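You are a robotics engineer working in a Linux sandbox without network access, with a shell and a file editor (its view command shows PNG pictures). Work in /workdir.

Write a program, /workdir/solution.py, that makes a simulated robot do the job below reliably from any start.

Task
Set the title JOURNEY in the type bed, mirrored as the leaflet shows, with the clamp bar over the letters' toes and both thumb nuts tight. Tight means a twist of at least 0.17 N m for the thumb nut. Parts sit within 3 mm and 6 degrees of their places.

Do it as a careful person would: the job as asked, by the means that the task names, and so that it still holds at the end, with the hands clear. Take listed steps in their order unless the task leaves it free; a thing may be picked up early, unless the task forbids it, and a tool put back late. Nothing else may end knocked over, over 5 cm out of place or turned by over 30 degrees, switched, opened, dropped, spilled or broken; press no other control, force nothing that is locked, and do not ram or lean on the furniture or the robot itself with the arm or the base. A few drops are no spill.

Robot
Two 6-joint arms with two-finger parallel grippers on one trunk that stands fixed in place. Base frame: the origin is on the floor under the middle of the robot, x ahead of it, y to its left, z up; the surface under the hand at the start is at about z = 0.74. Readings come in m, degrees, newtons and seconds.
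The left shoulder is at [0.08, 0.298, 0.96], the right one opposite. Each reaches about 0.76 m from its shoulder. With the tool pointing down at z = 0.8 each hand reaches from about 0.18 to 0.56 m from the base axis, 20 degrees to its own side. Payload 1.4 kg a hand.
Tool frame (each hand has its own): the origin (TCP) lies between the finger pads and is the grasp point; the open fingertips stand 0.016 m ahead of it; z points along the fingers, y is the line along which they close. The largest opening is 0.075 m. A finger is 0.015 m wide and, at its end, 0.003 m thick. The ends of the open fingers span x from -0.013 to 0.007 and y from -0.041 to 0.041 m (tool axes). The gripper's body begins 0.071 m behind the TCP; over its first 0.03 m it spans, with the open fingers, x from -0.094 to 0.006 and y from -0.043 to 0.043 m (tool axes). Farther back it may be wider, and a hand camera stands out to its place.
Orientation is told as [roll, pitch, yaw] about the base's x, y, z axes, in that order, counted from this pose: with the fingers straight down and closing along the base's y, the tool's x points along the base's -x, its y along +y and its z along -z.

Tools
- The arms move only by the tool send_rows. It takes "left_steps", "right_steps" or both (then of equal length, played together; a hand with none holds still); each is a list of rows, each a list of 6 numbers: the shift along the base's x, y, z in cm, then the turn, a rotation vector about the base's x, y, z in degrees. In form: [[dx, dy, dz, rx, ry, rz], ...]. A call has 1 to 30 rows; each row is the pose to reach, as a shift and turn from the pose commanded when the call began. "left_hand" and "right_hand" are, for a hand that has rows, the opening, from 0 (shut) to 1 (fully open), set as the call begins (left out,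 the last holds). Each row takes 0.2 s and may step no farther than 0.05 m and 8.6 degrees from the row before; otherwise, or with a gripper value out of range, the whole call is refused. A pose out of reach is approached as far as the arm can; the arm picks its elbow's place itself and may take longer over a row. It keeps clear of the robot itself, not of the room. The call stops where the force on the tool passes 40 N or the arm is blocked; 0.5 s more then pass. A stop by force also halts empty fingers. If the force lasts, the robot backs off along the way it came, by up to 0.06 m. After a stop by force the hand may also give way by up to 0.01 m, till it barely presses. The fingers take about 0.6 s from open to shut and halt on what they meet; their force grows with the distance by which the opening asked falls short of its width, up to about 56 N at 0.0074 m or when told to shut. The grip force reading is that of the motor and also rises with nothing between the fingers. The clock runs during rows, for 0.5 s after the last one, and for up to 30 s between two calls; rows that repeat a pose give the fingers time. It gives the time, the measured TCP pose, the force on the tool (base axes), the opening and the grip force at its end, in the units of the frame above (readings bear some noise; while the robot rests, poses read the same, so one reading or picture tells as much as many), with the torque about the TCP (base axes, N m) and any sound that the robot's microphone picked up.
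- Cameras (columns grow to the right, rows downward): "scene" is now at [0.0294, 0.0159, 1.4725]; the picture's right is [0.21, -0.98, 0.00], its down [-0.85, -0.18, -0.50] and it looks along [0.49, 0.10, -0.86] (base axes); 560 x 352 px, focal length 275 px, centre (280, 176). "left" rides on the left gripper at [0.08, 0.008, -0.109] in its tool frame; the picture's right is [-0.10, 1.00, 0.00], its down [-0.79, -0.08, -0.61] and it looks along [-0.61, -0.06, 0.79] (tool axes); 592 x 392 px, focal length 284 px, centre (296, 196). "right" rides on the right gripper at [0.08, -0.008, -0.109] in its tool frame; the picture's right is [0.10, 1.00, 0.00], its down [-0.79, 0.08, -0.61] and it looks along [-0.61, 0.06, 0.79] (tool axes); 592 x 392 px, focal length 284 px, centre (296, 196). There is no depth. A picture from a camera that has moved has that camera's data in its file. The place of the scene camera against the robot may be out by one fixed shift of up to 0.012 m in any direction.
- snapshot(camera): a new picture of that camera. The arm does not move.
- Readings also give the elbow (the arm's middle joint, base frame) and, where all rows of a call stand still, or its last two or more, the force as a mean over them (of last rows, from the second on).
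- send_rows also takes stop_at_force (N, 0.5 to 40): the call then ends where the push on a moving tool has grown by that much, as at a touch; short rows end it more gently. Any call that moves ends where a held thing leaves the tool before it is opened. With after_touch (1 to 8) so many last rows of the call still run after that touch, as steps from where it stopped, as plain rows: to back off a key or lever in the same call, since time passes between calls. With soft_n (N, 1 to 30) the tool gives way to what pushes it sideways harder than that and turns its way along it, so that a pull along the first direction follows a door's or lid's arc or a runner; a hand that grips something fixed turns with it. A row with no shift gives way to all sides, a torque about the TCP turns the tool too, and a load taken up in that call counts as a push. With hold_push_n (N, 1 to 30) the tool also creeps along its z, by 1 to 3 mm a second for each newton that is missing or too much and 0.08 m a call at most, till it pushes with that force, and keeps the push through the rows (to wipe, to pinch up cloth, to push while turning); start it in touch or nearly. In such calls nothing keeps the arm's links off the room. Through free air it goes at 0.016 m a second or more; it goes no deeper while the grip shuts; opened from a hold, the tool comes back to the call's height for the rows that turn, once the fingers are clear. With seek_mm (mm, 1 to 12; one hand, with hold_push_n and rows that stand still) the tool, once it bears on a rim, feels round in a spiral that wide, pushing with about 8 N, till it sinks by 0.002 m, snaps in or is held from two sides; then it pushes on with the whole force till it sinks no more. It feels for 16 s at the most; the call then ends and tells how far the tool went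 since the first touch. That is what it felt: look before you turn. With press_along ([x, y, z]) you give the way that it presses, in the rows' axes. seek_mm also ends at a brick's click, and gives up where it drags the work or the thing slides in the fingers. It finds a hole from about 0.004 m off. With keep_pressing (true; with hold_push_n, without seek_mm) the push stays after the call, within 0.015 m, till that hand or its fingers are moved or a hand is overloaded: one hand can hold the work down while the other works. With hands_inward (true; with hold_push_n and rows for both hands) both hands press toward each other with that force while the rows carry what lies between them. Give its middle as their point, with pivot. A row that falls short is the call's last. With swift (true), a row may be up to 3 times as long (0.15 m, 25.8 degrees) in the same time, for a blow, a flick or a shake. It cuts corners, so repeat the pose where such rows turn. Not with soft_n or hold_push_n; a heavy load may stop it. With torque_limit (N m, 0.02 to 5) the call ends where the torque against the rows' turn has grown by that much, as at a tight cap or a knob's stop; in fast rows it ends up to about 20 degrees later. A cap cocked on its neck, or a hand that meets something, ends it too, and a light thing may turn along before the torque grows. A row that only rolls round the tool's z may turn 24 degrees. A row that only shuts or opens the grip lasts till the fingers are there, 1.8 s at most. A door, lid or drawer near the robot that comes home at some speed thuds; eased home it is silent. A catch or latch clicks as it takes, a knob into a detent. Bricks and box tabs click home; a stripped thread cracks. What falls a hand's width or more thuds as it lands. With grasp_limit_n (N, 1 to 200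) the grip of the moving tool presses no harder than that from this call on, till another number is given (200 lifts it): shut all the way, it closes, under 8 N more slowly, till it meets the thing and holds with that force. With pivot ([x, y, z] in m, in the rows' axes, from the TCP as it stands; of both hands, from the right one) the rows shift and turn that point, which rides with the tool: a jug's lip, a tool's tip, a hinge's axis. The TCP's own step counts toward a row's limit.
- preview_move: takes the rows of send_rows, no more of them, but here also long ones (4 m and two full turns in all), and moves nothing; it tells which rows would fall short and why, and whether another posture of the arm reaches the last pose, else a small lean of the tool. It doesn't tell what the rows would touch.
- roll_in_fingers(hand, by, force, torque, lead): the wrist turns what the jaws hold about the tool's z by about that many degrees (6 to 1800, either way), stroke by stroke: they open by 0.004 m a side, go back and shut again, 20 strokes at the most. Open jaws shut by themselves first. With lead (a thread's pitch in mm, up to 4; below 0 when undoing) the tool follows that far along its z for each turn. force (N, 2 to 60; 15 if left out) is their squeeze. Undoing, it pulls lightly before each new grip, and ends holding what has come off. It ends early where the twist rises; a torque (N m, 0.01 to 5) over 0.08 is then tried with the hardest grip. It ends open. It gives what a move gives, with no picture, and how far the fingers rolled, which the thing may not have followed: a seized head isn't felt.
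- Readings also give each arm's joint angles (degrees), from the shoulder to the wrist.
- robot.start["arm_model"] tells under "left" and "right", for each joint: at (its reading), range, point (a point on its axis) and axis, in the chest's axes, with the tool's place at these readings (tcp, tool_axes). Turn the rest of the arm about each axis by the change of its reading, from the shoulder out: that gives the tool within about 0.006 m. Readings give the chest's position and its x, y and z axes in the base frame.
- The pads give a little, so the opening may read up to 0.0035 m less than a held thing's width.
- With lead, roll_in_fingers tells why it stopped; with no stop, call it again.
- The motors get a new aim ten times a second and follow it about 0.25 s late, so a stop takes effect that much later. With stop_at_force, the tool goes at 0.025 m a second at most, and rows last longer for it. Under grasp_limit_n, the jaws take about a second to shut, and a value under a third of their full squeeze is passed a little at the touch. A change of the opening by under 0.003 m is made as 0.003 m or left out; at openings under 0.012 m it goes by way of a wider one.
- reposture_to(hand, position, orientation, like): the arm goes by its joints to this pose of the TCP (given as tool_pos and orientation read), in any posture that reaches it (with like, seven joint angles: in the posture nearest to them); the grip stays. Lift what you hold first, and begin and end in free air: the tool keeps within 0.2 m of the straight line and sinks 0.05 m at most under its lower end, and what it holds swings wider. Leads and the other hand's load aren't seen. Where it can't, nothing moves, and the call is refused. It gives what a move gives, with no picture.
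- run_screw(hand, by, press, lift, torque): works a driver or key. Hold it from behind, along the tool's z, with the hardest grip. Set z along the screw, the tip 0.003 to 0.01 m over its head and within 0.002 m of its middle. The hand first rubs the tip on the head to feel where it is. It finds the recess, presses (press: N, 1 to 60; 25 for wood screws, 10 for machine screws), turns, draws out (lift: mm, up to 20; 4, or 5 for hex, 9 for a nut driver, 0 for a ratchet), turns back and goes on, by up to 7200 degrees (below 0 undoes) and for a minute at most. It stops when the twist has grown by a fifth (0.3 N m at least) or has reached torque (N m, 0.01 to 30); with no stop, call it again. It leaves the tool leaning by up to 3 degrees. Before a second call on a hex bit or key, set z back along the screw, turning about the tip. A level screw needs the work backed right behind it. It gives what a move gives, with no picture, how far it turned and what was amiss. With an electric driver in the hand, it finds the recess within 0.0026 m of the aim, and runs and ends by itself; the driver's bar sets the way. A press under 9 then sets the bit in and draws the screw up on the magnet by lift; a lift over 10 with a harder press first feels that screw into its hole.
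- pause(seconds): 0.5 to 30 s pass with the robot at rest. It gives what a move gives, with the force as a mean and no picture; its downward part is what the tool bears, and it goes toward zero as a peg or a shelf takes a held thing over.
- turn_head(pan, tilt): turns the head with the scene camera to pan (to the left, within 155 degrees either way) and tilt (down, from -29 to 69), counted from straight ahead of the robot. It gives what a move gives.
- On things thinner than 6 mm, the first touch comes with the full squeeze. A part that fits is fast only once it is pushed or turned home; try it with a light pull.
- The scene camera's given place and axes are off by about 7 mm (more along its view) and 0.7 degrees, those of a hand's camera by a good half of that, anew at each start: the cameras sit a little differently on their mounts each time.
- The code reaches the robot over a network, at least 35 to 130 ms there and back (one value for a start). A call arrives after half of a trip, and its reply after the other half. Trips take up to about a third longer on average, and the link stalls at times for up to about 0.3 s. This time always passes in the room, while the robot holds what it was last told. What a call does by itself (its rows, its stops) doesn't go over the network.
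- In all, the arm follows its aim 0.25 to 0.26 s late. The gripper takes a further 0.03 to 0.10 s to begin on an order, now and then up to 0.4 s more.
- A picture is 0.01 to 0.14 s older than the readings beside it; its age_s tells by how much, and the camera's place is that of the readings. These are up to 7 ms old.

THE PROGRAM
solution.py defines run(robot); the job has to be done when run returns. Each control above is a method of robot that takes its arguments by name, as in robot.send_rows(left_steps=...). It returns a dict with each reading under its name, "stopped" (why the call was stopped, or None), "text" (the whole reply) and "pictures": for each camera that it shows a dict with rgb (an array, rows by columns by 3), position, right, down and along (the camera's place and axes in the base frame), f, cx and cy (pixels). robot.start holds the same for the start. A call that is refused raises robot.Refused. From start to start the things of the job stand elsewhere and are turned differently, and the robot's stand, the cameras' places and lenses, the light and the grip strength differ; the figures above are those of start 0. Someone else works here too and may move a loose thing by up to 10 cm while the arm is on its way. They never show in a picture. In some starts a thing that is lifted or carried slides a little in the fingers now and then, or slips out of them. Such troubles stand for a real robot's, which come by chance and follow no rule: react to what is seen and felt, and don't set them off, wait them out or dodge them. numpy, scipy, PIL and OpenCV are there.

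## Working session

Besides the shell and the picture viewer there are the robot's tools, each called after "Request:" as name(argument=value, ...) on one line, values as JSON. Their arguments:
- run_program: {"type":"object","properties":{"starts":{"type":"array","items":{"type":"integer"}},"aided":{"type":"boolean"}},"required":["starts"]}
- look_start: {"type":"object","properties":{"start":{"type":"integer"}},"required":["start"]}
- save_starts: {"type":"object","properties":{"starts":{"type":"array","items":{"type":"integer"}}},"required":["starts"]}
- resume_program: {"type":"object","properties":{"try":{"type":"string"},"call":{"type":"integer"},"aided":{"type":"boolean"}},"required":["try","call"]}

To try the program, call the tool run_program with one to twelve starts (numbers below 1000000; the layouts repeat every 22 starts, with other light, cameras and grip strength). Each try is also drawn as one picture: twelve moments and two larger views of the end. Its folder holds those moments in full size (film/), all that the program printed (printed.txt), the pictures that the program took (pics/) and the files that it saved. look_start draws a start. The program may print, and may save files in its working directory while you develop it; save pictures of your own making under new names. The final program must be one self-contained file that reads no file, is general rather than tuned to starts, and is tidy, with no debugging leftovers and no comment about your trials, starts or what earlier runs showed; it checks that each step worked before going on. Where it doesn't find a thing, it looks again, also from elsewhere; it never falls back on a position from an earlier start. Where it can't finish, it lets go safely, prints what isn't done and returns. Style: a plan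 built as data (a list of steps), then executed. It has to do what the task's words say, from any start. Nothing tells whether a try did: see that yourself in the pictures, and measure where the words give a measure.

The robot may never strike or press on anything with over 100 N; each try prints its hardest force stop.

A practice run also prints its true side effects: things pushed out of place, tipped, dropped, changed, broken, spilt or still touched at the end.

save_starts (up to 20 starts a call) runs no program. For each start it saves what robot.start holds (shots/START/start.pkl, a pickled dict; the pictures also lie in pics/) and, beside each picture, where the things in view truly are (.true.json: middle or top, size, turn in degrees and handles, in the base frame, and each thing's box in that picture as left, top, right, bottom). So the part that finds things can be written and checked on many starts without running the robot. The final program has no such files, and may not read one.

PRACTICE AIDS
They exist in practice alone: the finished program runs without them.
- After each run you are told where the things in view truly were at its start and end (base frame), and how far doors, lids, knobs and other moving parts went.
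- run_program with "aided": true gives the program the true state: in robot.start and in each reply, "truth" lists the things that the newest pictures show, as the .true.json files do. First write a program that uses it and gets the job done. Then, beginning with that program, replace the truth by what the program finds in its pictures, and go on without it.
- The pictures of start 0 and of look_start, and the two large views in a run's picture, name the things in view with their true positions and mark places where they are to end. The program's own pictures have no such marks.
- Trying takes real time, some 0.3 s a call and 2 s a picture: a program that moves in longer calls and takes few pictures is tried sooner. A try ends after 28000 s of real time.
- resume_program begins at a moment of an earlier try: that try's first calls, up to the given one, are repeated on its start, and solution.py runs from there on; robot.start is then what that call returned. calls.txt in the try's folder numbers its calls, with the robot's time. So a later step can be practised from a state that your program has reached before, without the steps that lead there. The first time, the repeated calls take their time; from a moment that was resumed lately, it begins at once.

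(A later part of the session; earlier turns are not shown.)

Request:
run_program(starts=[0])

```text
start 0: the program ran to its end; ended at 191 s after 147 calls; force stops 0; side effects: none; picture: runs/005_start0/film.png
truly, at the start (base frame, m): type bed middle [0.434, 0.05, 0.758], turned -65.0 degrees; wood letter middle [0.388, 0.272, 0.756], turned 68.0 degrees; wood letter middle [0.305, 0.268, 0.752], turned 107.0 degrees; wood letter middle [0.511, 0.282, 0.76], turned -59.0 degrees; wood letter middle [0.556, 0.197, 0.76], turned 49.0 degrees; wood letter middle [0.341, 0.376, 0.752], turned 146.0 degrees; wood letter middle [0.55, 0.334, 0.76], turned -140.0 degrees; wood letter middle [0.589, 0.26, 0.76], turned 14.0 degrees; clamp bar middle [0.44, -0.123, 0.763], turned 2.0 degrees; thumb nut middle [0.525, -0.168, 0.757], turned 100.0 degrees; thumb nut middle [0.472, -0.205, 0.757], turned 157.0 degrees; spare letter middle [0.433, 0.23, 0.76], turned -96.0 degrees; spare letter middle [0.497, 0.35, 0.76], turned -87.0 degrees; letter board middle [0.5, 0.29, 0.744], turned -90.0 degrees; clamp board middle [0.465, -0.232, 0.744], turned -90.0 degrees
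truly, at the end (base frame, m): type bed middle [0.434, 0.05, 0.758], turned -65.0 degrees; wood letter middle [0.388, 0.272, 0.756], turned 68.0 degrees; wood letter middle [0.305, 0.268, 0.752], turned 107.0 degrees; wood letter middle [0.511, 0.282, 0.76], turned -59.0 degrees; wood letter middle [0.556, 0.197, 0.76], turned 49.0 degrees; wood letter middle [0.341, 0.376, 0.752], turned 146.0 degrees; wood letter middle [0.55, 0.334, 0.76], turned -140.0 degrees; wood letter middle [0.589, 0.26, 0.76], turned 14.0 degrees; clamp bar middle [0.44, -0.123, 0.763], turned 2.0 degrees; thumb nut middle [0.525, -0.168, 0.757], turned 100.0 degrees; thumb nut middle [0.472, -0.205, 0.757], turned 157.0 degrees; spare letter middle [0.433, 0.23, 0.76], turned -96.0 degrees; clamp board middle [0.465, -0.232, 0.744], turned -90.0 degrees; spare letter middle [0.497, 0.35, 0.76], turned -87.0 degrees; letter board middle [0.5, 0.29, 0.744], turned -90.0 degrees
[0.1, 4.1, 0.1] None [-0.6, 0.1, 0.7] 0.075 135.1
left cmd [0.3012 0.376  0.8039] [  0. -30.   0.] got [0.3047, 0.3754, 0.8032] [-0.3, -25.6, 0.3] None [1.2, -0.2, 0.0] 0.075 137.0
left cmd [0.3301 0.4059 0.8045] [  0. -25. -70.] got [0.3335, 0.4052, 0.8052] [0.0, -21.0, -69.9] None [-0.2, -0.2, 0.1] 0.075 139.8
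left cmd [0.3301 0.3461 0.8045] [ -0. -25.  70.] got [0.334, 0.3471, 0.805] [-0.5, -20.8, 69.8] None [-1.0, 0.9, 0.4] 0.075 144.5
left cmd [0.434 0.23  0.806] [0. 0. 0.] got [0.4385, 0.2317, 0.8073] [-0.2, 3.8, 0.1] None [-0.6, 0.4, -0.4] 0.075 147.5
left cmd [0.4055 0.23   0.8039] [  0. -30.   0.] got [0.4101, 0.2298, 0.8034] [-0.2, -25.6, 0.1] None [0.6, -1.5, 0.3] 0.075 149.3
left cmd [0.4256 0.2503 0.8045] [  0. -25. -70.] got [0.4296, 0.2505, 0.8049] [0.1, -20.7, -70.0] None [1.3, 0.2, -0.4] 0.075 152.2
left cmd [0.4256 0.2097 0.8045] [ -0. -25.  70.] got [0.4303, 0.211, 0.8061] [-0.1, -20.7, 69.8] None [1.0, 0.7, -0.3] 0.075 156.8
left cmd [0.511 0.3   0.806] [0. 0. 0.] got [0.5135, 0.2998, 0.8062] [-0.1, 4.6, 0.1] None [-1.2, -0.3, 0.0] 0.075 159.9
left cmd [0.4825 0.3    0.8039] [  0. -30.   0.] got [0.4858, 0.3004, 0.8013] [0.1, -25.1, 0.1] None [0.7, 0.8, -0.7] 0.075 161.7
left cmd [0.5026 0.3203 0.8045] [  0. -25. -70.] got [0.5065, 0.3204, 0.8068] [-0.1, -20.9, -70.0] None [-1.0, -0.4, 0.9] 0.075 164.6
left cmd [0.5026 0.2797 0.8045] [ -0. -25.  70.] got [0.5066, 0.2808, 0.8062] [-0.3, -21.0, 70.0] None [-0.8, 0.3, 0.4] 0.075 169.2
UNREACH [0.557 0.22  0.806] [0. 0. 0.] None
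left cmd [0.5285 0.22   0.8039] [  0. -30.   0.] got [0.532, 0.2228, 0.803] [-0.1, -25.7, 0.2] None [0.5, 0.7, -0.3] 0.075 172.1
left cmd [0.5486 0.2403 0.8045] [  0. -25. -70.] got [0.5538, 0.2395, 0.8066] [0.2, -21.0, -70.2] None [4.4, -0.2, -0.7] 0.075 174.9
left cmd [0.5486 0.1997 0.8045] [ -0. -25.  70.] got [0.553, 0.2019, 0.8063] [-0.6, -20.8, 70.4] None [-2.5, 0.5, 0.4] 0.075 179.5
left cmd [0.3  0.3  0.95] [0. 0. 0.] got [0.3058, 0.2998, 0.9493] [0.1, 4.3, 0.2] None [0.7, -0.8, 0.8] 0.075 182.6
left cmd [0.3  0.3  0.95] [0. 0. 0.] got [0.3055, 0.2997, 0.9494] [0.1, 4.4, 0.1] None [0.6, -0.3, -0.9] 0.0561 184.5
left cmd [0.3  0.3  0.95] [0. 0. 0.] got [0.3053, 0.2996, 0.9495] [0.1, 4.4, 0.1] None [-1.0, 0.5, -0.3] 0.0381 186.6
left cmd [0.3  0.3  0.95] [0. 0. 0.] got [0.3056, 0.2996, 0.9494] [-0.3, 4.4, 0.1] None [-0.4, -0.9, 0.1] 0.0189 188.6
left cmd [0.3  0.3  0.95] [0. 0. 0.] got [0.3053, 0.2999, 0.9495] [-0.2, 4.4, 0.1] None [-0.1, 0.0, -0.1] 0.0 190.7
```

```bash
cd /workdir; cut -c1-170 runs/005_start0/printed.txt | head -75 | cut -c1-130 | awk 'NR<16 || /UNREACH/ || /left/'; cat > dev/mont.py <<'E'
import sys,pickle,numpy as np,cv2
def mont(ims,out,cols=3,scale=1,gamma=1,labels=None):
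    o=[]
    for i,im in enumerate(ims):
        im=(255*(im/255.)**gamma).astype(np.uint8)
        if scale!=1: im=cv2.resize(im,None,fx=scale,fy=scale,interpolation=cv2.INTER_CUBIC)
        im=np.ascontiguousarray(im)
        cv2.putText(im,str(labels[i] if labels else i),(5,18),0,0.6,(255,255,0),2); o.append(im)
    H=max(i.shape[0] for i in o);W=max(i.shape[1] for i in o)
    rows=(len(o)+cols-1)//cols
    M=np.zeros((rows*H,cols*W,3),np.uint8)
    for i,im in enumerate(o): M[i//cols*H:i//cols*H+im.shape[0],i%cols*W:i%cols*W+im.shape[1]]=im
    cv2.imwrite(out,M[...,::-1])
E
python3 -c "
import sys; sys.path.insert(0,'dev')
from mont import *
L=pickle.load(open('runs/005_start0/log.pkl','rb'))
for t in ('leaf','bed','bar','let','fing'):
    idx=[i for i,l in enumerate(L) if l[0]==t]; print(t,idx)
    for k in range(0,len(idx),12):
        mont([L[i][2]['rgb'][::-1,::-1] for i in idx[k:k+12]],f'/tmp/{t}{k//12}.png',labels=idx[k:k+12],gamma=0.6 if t=='bed' else 1)
"
```

```text
left cmd [0.3  0.45 0.95] [0. 0. 0.] got [0.3002, 0.4519, 0.9506] [0.4, -0.2, 0.1] None [0.7, -0.1, 0.4] 0.075 2.0
right hand would fall short: row 3 (row 3: joint 4 at its end (1 is at the shoulder); short by 0.382 m and 0.0 degrees; no clear p
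right cmd [ 0.35 -0.1   0.95] [ 0.  0. 25.] got [0.3494, -0.0987, 0.9508] [0.0, -0.2, 25.1] None [-0.1, 1.4, 0.4] 0.075 3.8
right cmd [0.56 0.06 1.02] [  0. -50.  25.] got [0.5602, 0.0595, 1.0182] [0.0, -49.6, 25.1] None [-2.9, -2.4, -1.1] 0.075 6.1
right cmd [0.56 0.06 0.92] [  0. -50.  25.] got [0.5591, 0.0595, 0.919] [0.0, -49.8, 25.0] None [2.6, 1.0, 0.0] 0.075 7.7
right cmd [ 0.56 -0.02  1.02] [  0. -50.  25.] got [0.5587, -0.0191, 1.0166] [-0.4, -49.5, 25.3] None [0.5, 0.3, -0.4] 0.075 9.6
right cmd [ 0.56 -0.02  0.92] [  0. -50.  25.] got [0.5588, -0.0182, 0.9246] [-0.2, -50.2, 25.2] None [-0.5, -0.6, 0.3] 0.075 11.2
right cmd [ 0.56 -0.1   1.02] [  0. -50.  25.] got [0.5584, -0.0993, 1.0153] [-0.3, -49.4, 25.3] None [-0.5, -0.3, -0.4] 0.075 13.
right cmd [ 0.56 -0.1   0.92] [  0. -50.  25.] got [0.5603, -0.0988, 0.9226] [-0.3, -50.2, 25.2] None [-0.5, 0.7, 0.0] 0.075 14.6
right cmd [ 0.56 -0.16  1.02] [  0. -50.  25.] got [0.5593, -0.159, 1.0153] [0.0, -49.6, 25.0] None [0.5, 0.1, -0.9] 0.075 16.2
right cmd [ 0.56 -0.16  0.92] [  0. -50.  25.] got [0.5603, -0.1596, 0.923] [-0.2, -50.1, 25.0] None [-0.3, 0.0, -0.6] 0.075 17.8
right cmd [ 0.4  -0.05  0.9 ] [ 0.  0. 25.] got [0.4009, -0.0519, 0.9004] [0.1, -0.1, 25.3] None [-1.3, -1.8, 0.1] 0.075 20.2
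UNREACH [ 0.4599 -0.0152  0.811 ] [ 0.  0. 25.] None
UNREACH [0.4303 0.0483 0.811 ] [ 0.  0. 25.] None
UNREACH [0.4007 0.1117 0.811 ] [ 0.  0. 25.] None
UNREACH [ 0.4731 -0.009   0.8105] [ 0. 15. 25.] None
UNREACH [0.4435 0.0544 0.8105] [ 0. 15. 25.] None
UNREACH [0.4139 0.1179 0.8105] [ 0. 15. 25.] None
UNREACH [0.4061 0.1098 0.811 ] [  0.   0. 115.] None
UNREACH [0.3906 0.1185 0.8108] [  0. -10. -20.] None
UNREACH [ 0.5259 -0.13    0.811 ] [0. 0. 0.] None
left cmd [0.4  0.25 0.9 ] [0. 0. 0.] got [0.4019, 0.2503, 0.9016] [-0.3, -0.4, 0.0] None [-0.9, 0.7, -0.8] 0.075 89.8
left cmd [0.42 0.12 0.85] [  0.   0. -80.] got [0.4201, 0.1212, 0.8516] [0.1, -0.1, -79.9] None [-1.1, 0.0, -0.1] 0.075 92.9
left cmd [ 0.463  -0.0027  0.811 ] [   0.    0. -155.] got [0.463, -0.0023, 0.8127] [0.2, 0.3, -154.6] None [-0.6, 2.0, 0.1] 0.075
left cmd [0.4377 0.0517 0.811 ] [   0.    0. -155.] got [0.4344, 0.0502, 0.8087] [-0.3, 0.1, -154.7] None [0.8, -1.3, -0.2] 0.075 
UNREACH [0.4081 0.1152 0.811 ] [   0.    0. -155.] [  33.425    31.0482  105.0375   43.9143   90.     -121.575 ]
left cmd [0.42 0.12 0.85] [  0.   0. -80.] got [0.4195, 0.1204, 0.8471] [-0.4, 0.1, -80.3] None [0.6, -0.6, 0.2] 0.075 100.5
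UNREACH [0.4905 0.0101 0.8095] [   0.  -25. -155.] None
UNREACH [0.4651 0.0645 0.8095] [   0.  -25. -155.] [  27.227    63.4876   46.6185   85.8348   70.4849 -130.5316]
UNREACH [0.4356 0.128  0.8095] [   0.  -25. -155.] [  21.5493   48.7389   74.6729   74.369    72.1331 -136.2678]
left cmd [0.42 0.12 0.85] [  0.   0. -80.] got [0.4195, 0.1204, 0.8471] [-0.4, 0.1, -80.3] None [0.3, -0.9, -0.3] 0.075 101.6
left cmd [0.4619 0.0101 0.8108] [   0.  -10. -100.] got [0.4629, 0.0113, 0.8131] [0.5, -10.2, -99.8] None [-1.7, 2.2, 0.2] 0.075 1
left cmd [0.4366 0.0645 0.8108] [   0.  -10. -100.] got [0.4371, 0.0649, 0.8094] [-0.3, -9.6, -99.9] None [1.6, -1.3, -0.1] 0.075 
left cmd [0.407  0.1279 0.8108] [   0.  -10. -100.] got [0.4063, 0.1287, 0.8084] [-0.3, -9.6, -99.9] None [0.9, -0.2, -0.4] 0.075 
left cmd [0.4  0.25 0.85] [  0.   0. -40.] got [0.3995, 0.2503, 0.8487] [-0.2, 0.2, -40.5] None [0.9, 0.0, 0.2] 0.075 108.9
left cmd [0.3035 0.268  0.806 ] [0. 0. 0.] got [0.3034, 0.2682, 0.8057] [-0.1, 0.1, -0.2] None [1.3, -0.4, 0.0] 0.075 110.8
left cmd [0.2698 0.268  0.8039] [  0. -30.   0.] got [0.2745, 0.2683, 0.8039] [0.1, -25.6, -0.1] None [0.7, 0.3, 0.3] 0.075 112.2
left cmd [0.2954 0.2943 0.8045] [  0. -25. -70.] got [0.2991, 0.2943, 0.8051] [0.0, -20.9, -69.9] None [0.4, 0.7, -0.1] 0.075 115.
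left cmd [0.2954 0.2417 0.8045] [ -0. -25.  70.] got [0.2994, 0.2421, 0.8048] [-0.1, -20.8, 69.9] None [-0.6, 0.6, 0.6] 0.075 119.
left cmd [0.387 0.272 0.806] [0. 0. 0.] got [0.3902, 0.2726, 0.8065] [-0.1, 4.0, 0.0] None [-1.1, 0.3, -0.2] 0.075 122.8
left cmd [0.3543 0.272  0.8039] [  0. -30.   0.] got [0.3585, 0.2732, 0.803] [0.0, -25.3, -0.1] None [1.7, 0.4, -0.2] 0.075 124.6
left cmd [0.3789 0.2971 0.8045] [  0. -25. -70.] got [0.383, 0.2968, 0.8054] [0.2, -20.6, -70.2] None [-0.8, 0.5, 0.4] 0.075 127.5
left cmd [0.3789 0.2469 0.8045] [ -0. -25.  70.] got [0.3824, 0.2479, 0.8061] [-0.2, -20.9, 70.1] None [-0.8, 0.0, 0.4] 0.075 132.
left cmd [0.3379 0.376  0.806 ] [0. 0. 0.] got [0.3424, 0.376, 0.8062] [0.1, 4.1, 0.1] None [-0.6, 0.1, 0.7] 0.075 135.1
left cmd [0.3012 0.376  0.8039] [  0. -30.   0.] got [0.3047, 0.3754, 0.8032] [-0.3, -25.6, 0.3] None [1.2, -0.2, 0.0] 0.075 137.0
left cmd [0.3301 0.4059 0.8045] [  0. -25. -70.] got [0.3335, 0.4052, 0.8052] [0.0, -21.0, -69.9] None [-0.2, -0.2, 0.1] 0.075 139
leaf [0, 1, 2, 3, 4, 5, 6, 7]
bed [8, 9, 10, 11, 12, 13, 14, 15, 16, 17, 18, 19, 20, 36, 37, 38, 39, 40]
bar [21, 22, 23, 24, 25, 26, 27, 28, 29, 30, 31, 32, 33, 34, 35]
let [41, 42, 43, 44, 45, 46, 47, 48, 49, 50, 51, 52, 53, 54, 55, 56, 57, 58, 59, 60, 61, 62, 63]
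fing [64, 65, 66, 67]
```

View /tmp/bed0.png

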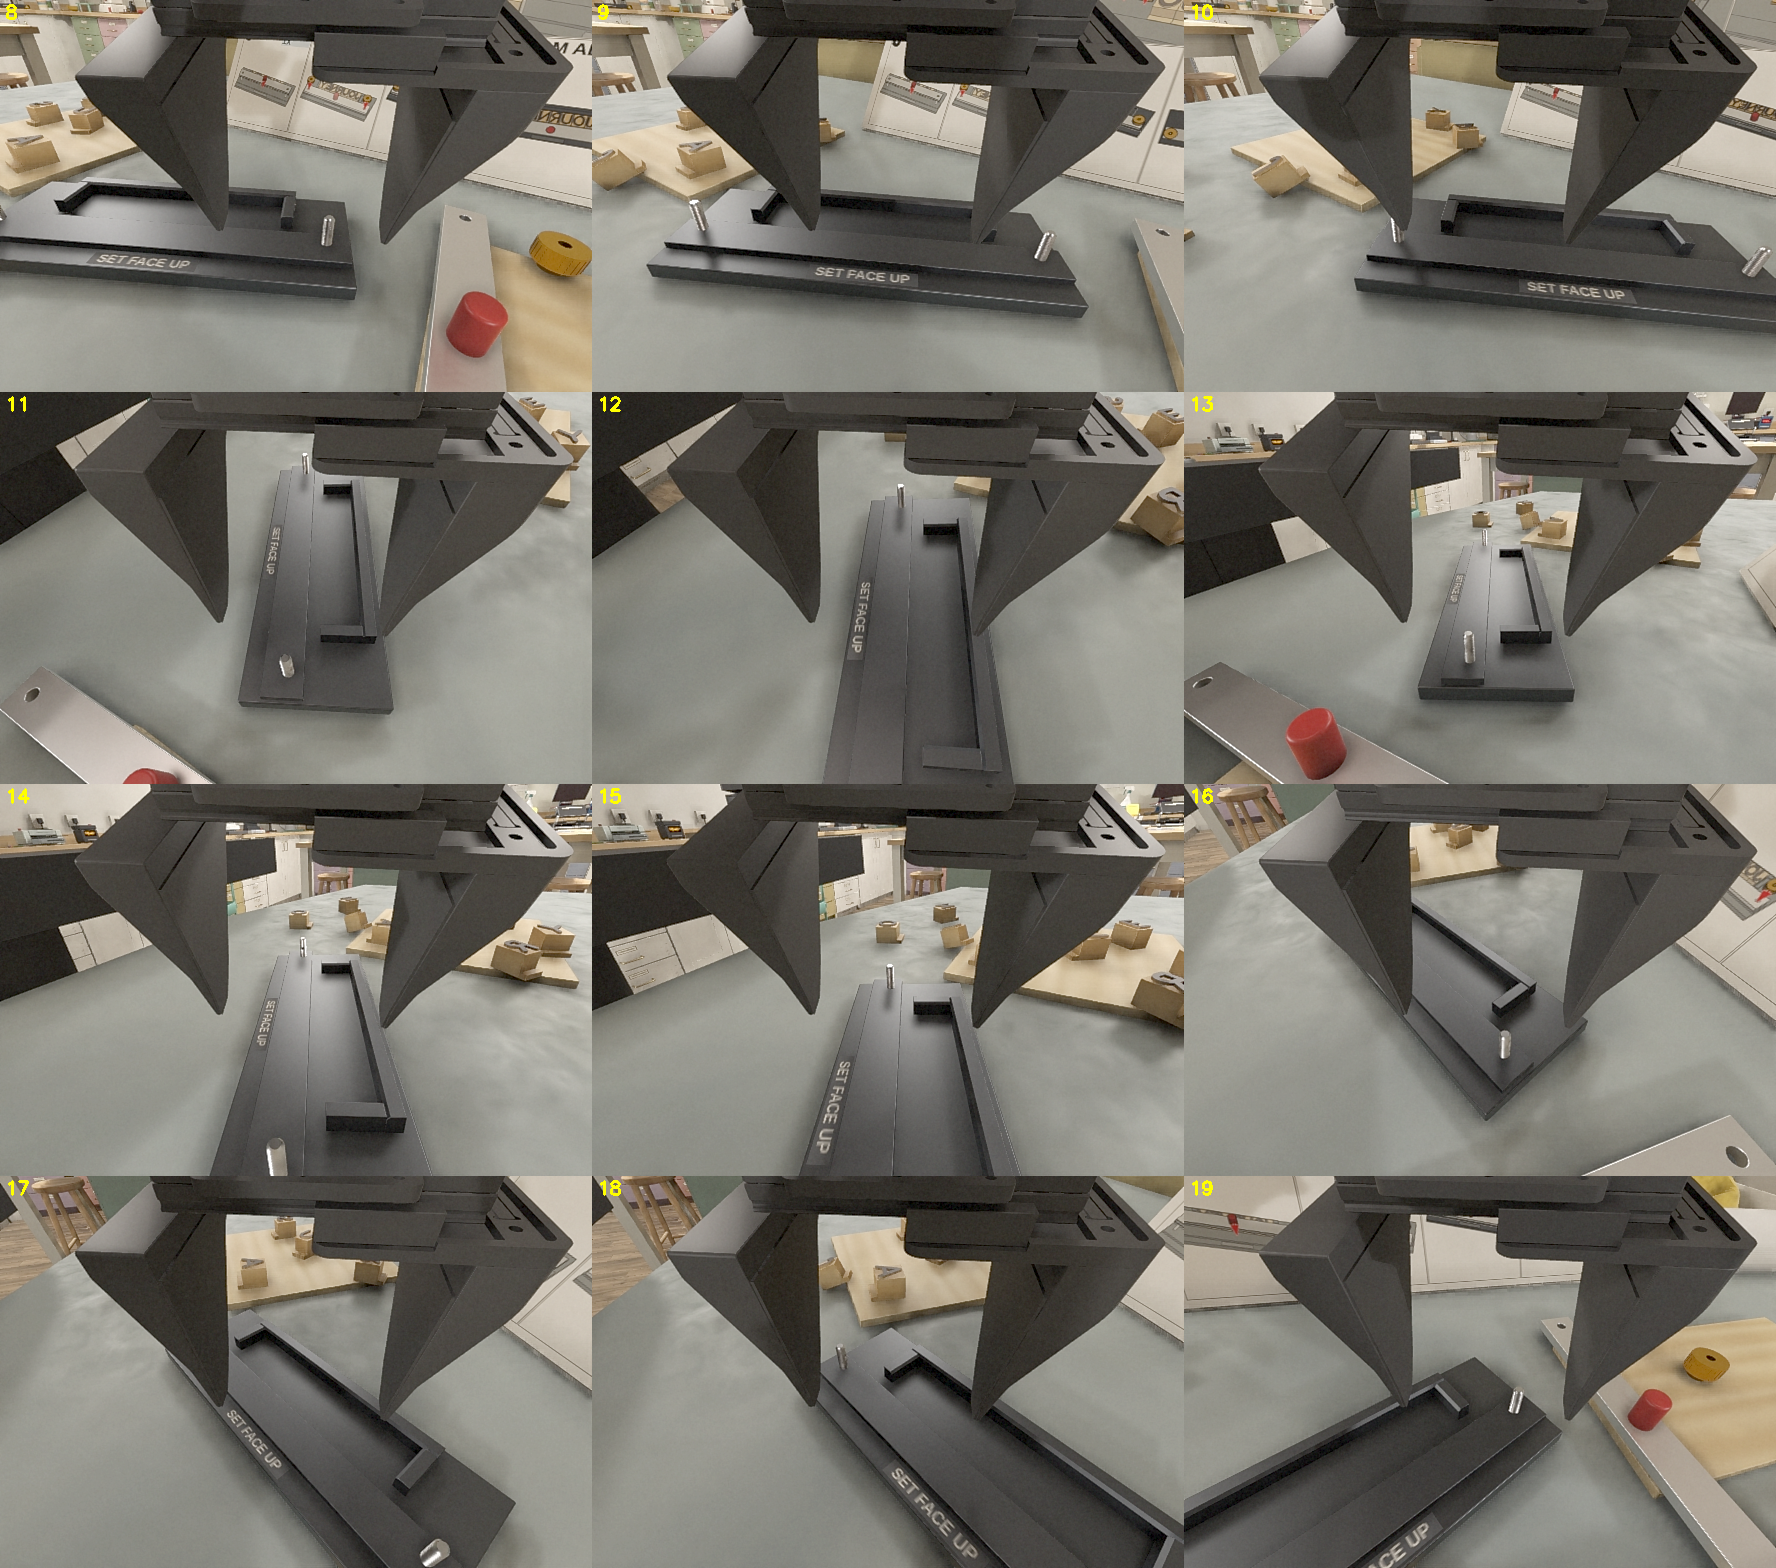

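View /tmp/let0.png

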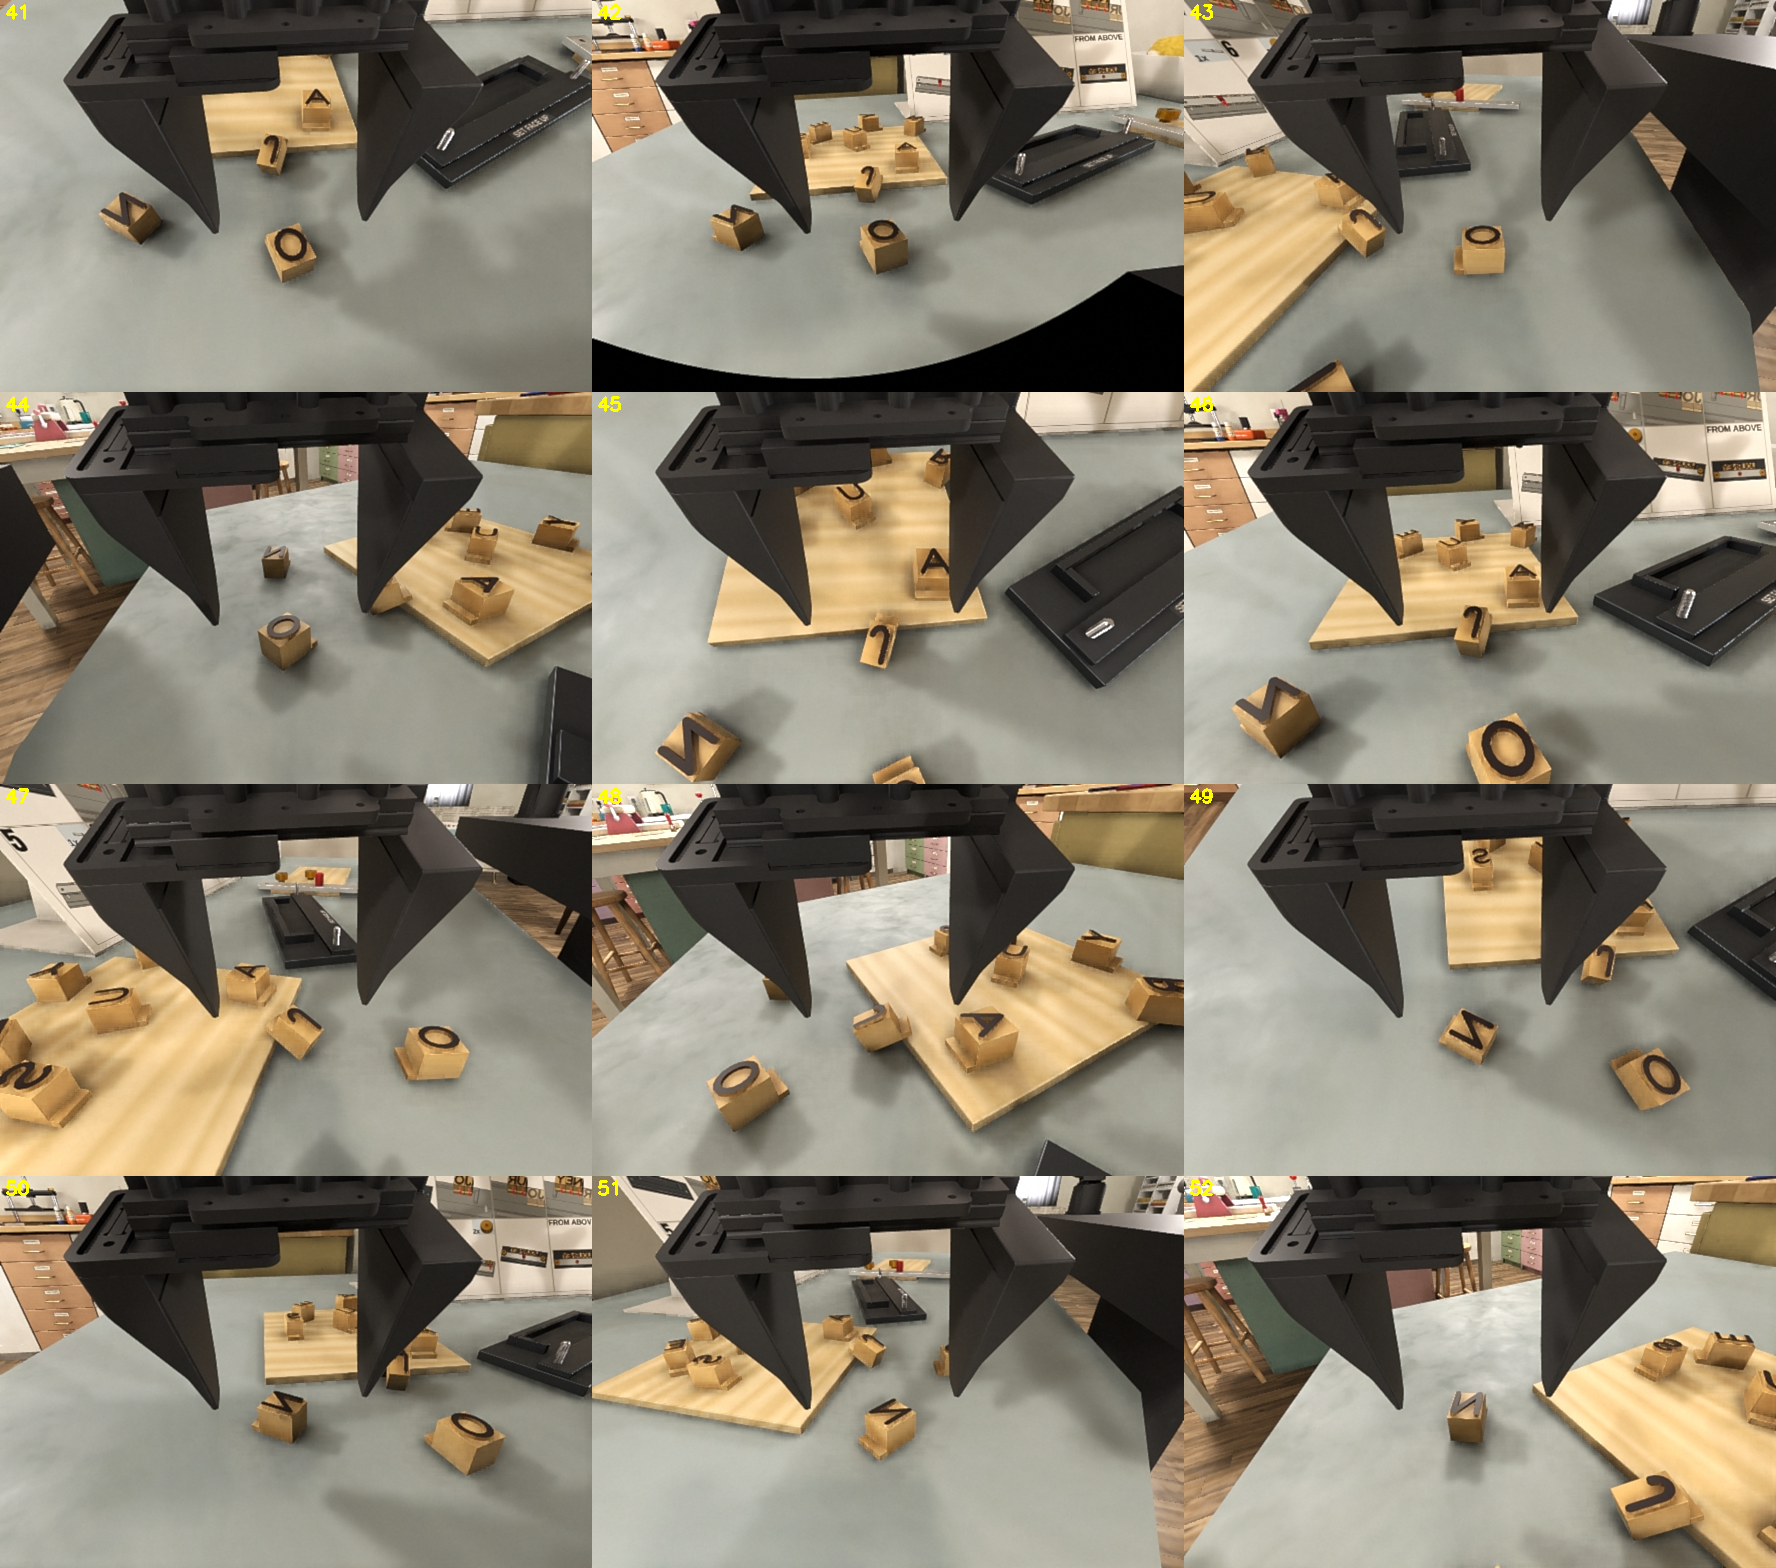

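View /tmp/bar0.png

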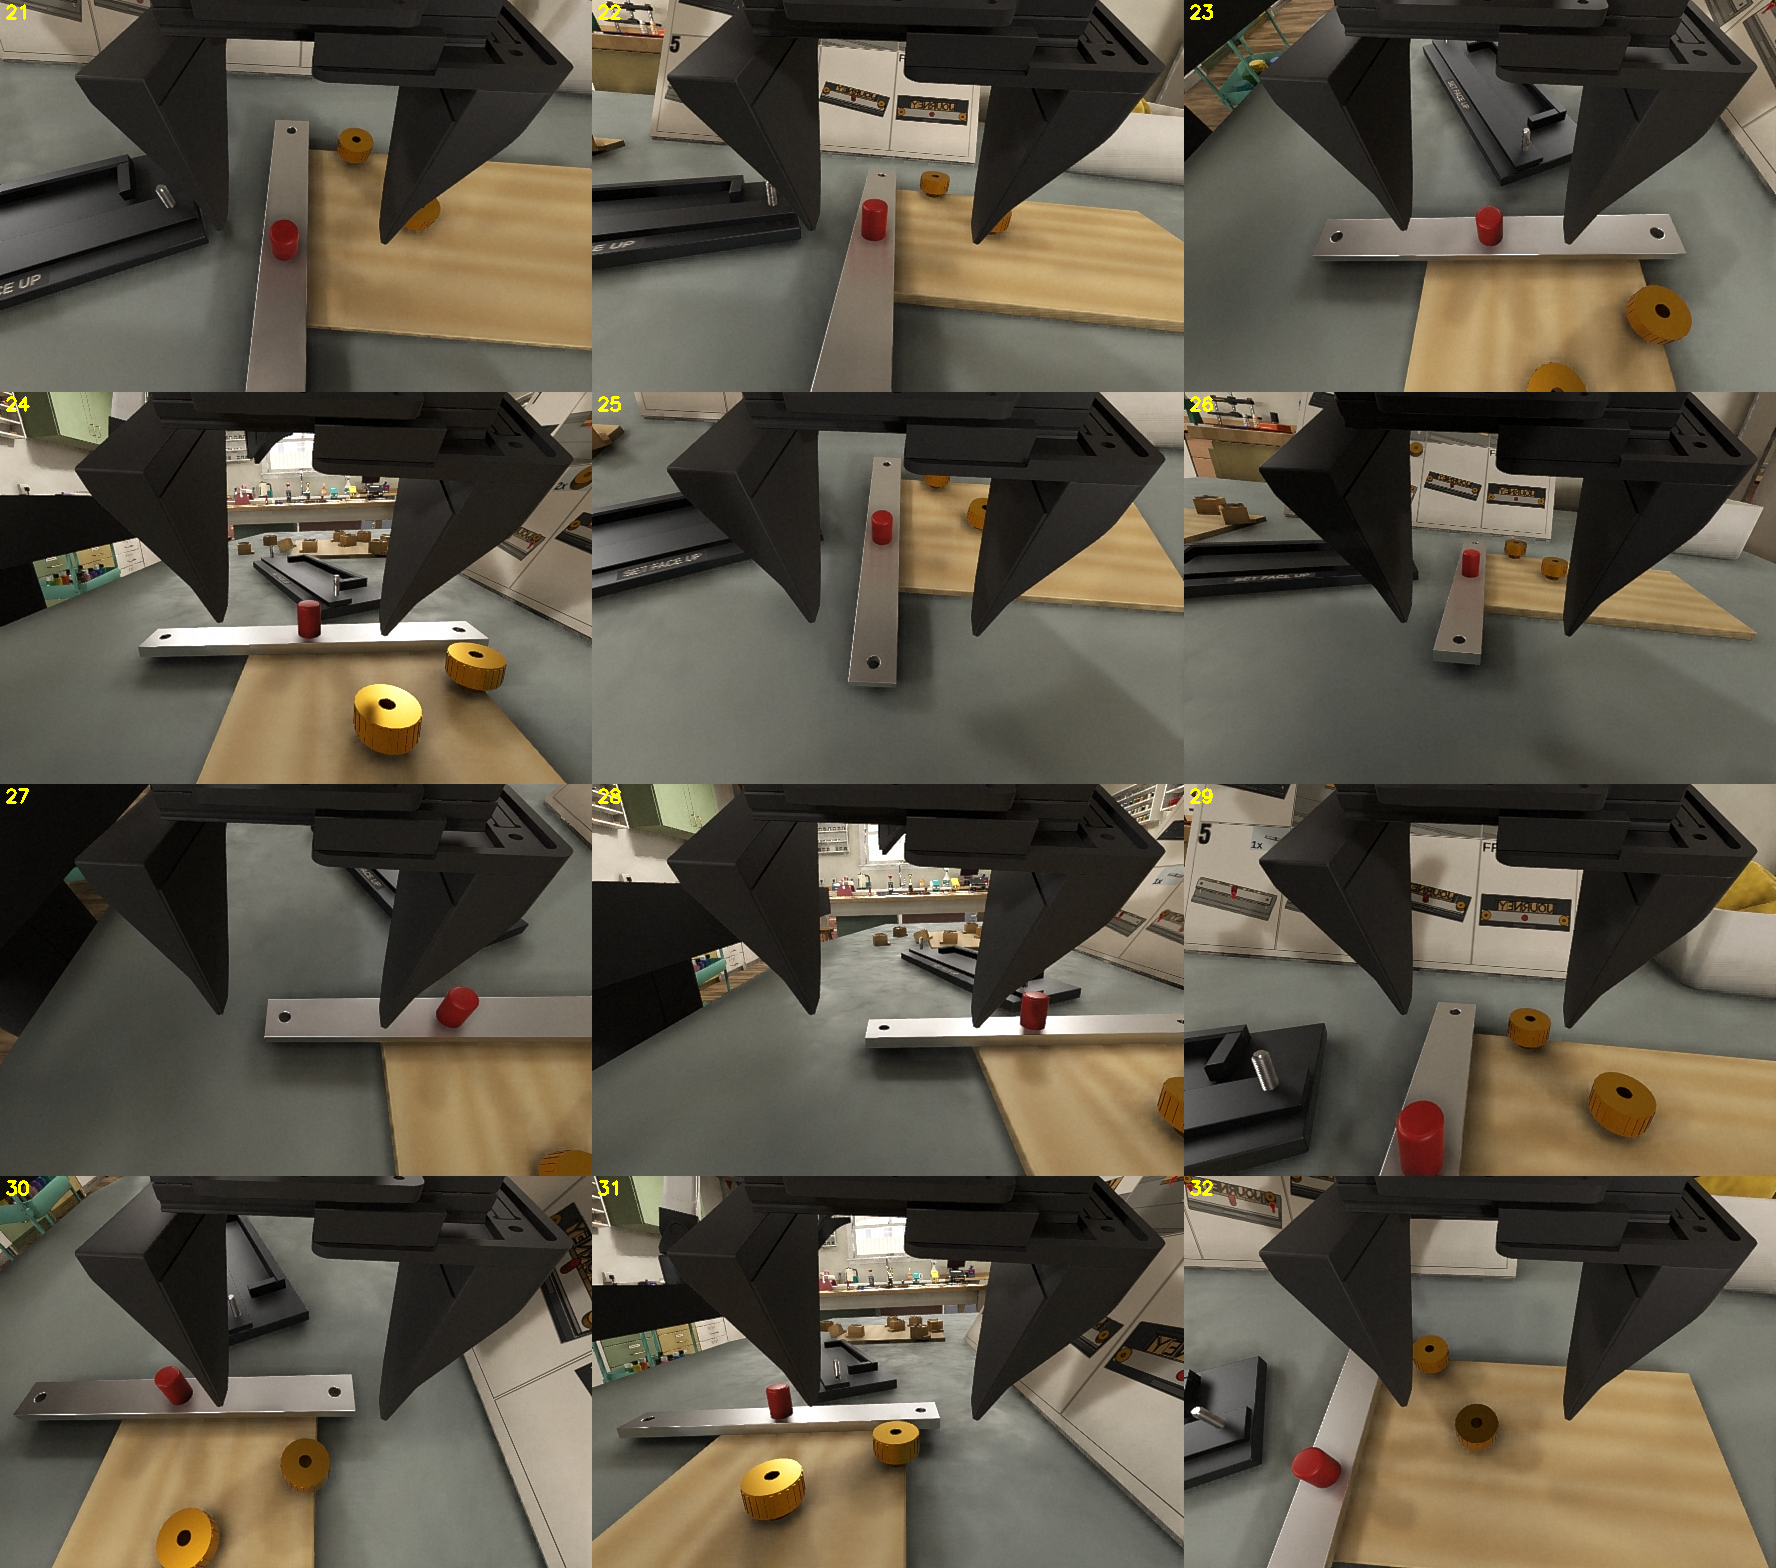

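View /tmp/leaf0.png

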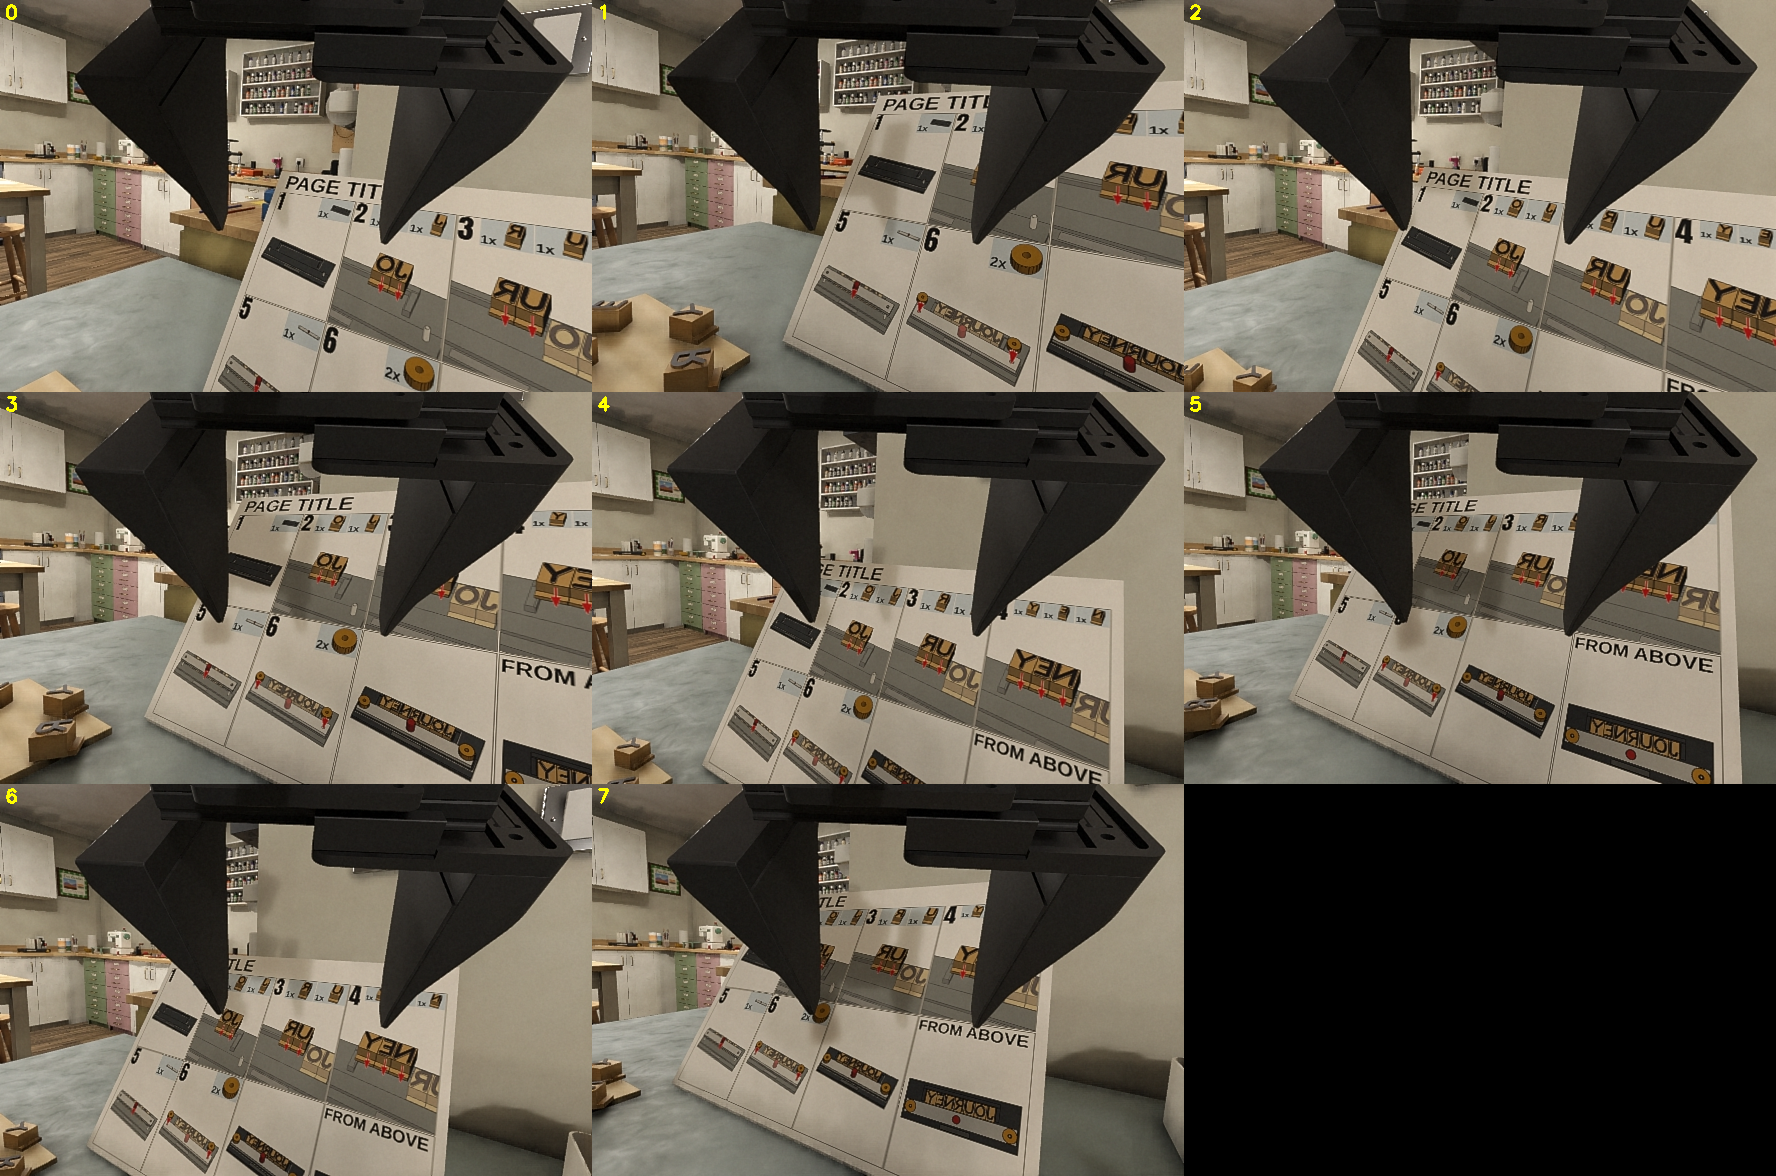

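```bash
cd /workdir; cat >> dev/mont.py <<'E'
def zoom(im,x0,y0,x1,y1,s,gamma=1,grid=20):
    c=(255*(im[y0:y1,x0:x1]/255.)**gamma).astype(np.uint8)
    c=cv2.resize(c,None,fx=s,fy=s,interpolation=cv2.INTER_CUBIC)
    if grid:
        for x in range((x0+grid-1)//grid*grid,x1,grid):
            X=int((x-x0+.5)*s); cv2.putText(c,str(x),(X+2,10),0,0.4,(255,255,0),1)
            for y in range((y0+grid-1)//grid*grid,y1,grid):
                cv2.circle(c,(X,int((y-y0+.5)*s)),1,(0,255,0),-1)
        for y in range((y0+grid-1)//grid*grid,y1,grid):
            cv2.putText(c,str(y),(2,int((y-y0+.5)*s)-2),0,0.4,(255,255,0),1)
    return c
def stack(ims,out,vert=True):
    if vert:
        W=max(i.shape[1] for i in ims); M=np.vstack([np.pad(i,((0,0),(0,W-i.shape[1]),(0,0))) for i in ims])
    else:
        H=max(i.shape[0] for i in ims); M=np.hstack([np.pad(i,((0,H-i.shape[0]),(0,0),(0,0))) for i in ims])
    cv2.imwrite(out,M[...,::-1])
E
python3 -c "
import sys; sys.path.insert(0,'dev')
from mont import *
L=pickle.load(open('runs/005_start0/log.pkl','rb'))
f=lambda i:np.ascontiguousarray(L[i][2]['rgb'][::-1,::-1])
stack([zoom(f(9),40,170,510,330,3,0.55),np.hstack([zoom(f(13),220,130,410,320,4,0.55),zoom(f(11),230,140,400,330,4,0.55)])],'/tmp/a.png')
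mont([f(i) for i in (20,36,37,38,39,40)],'/tmp/b.png',gamma=0.6,labels=(20,36,37,38,39,40))
"
```

```text
(no output)
```

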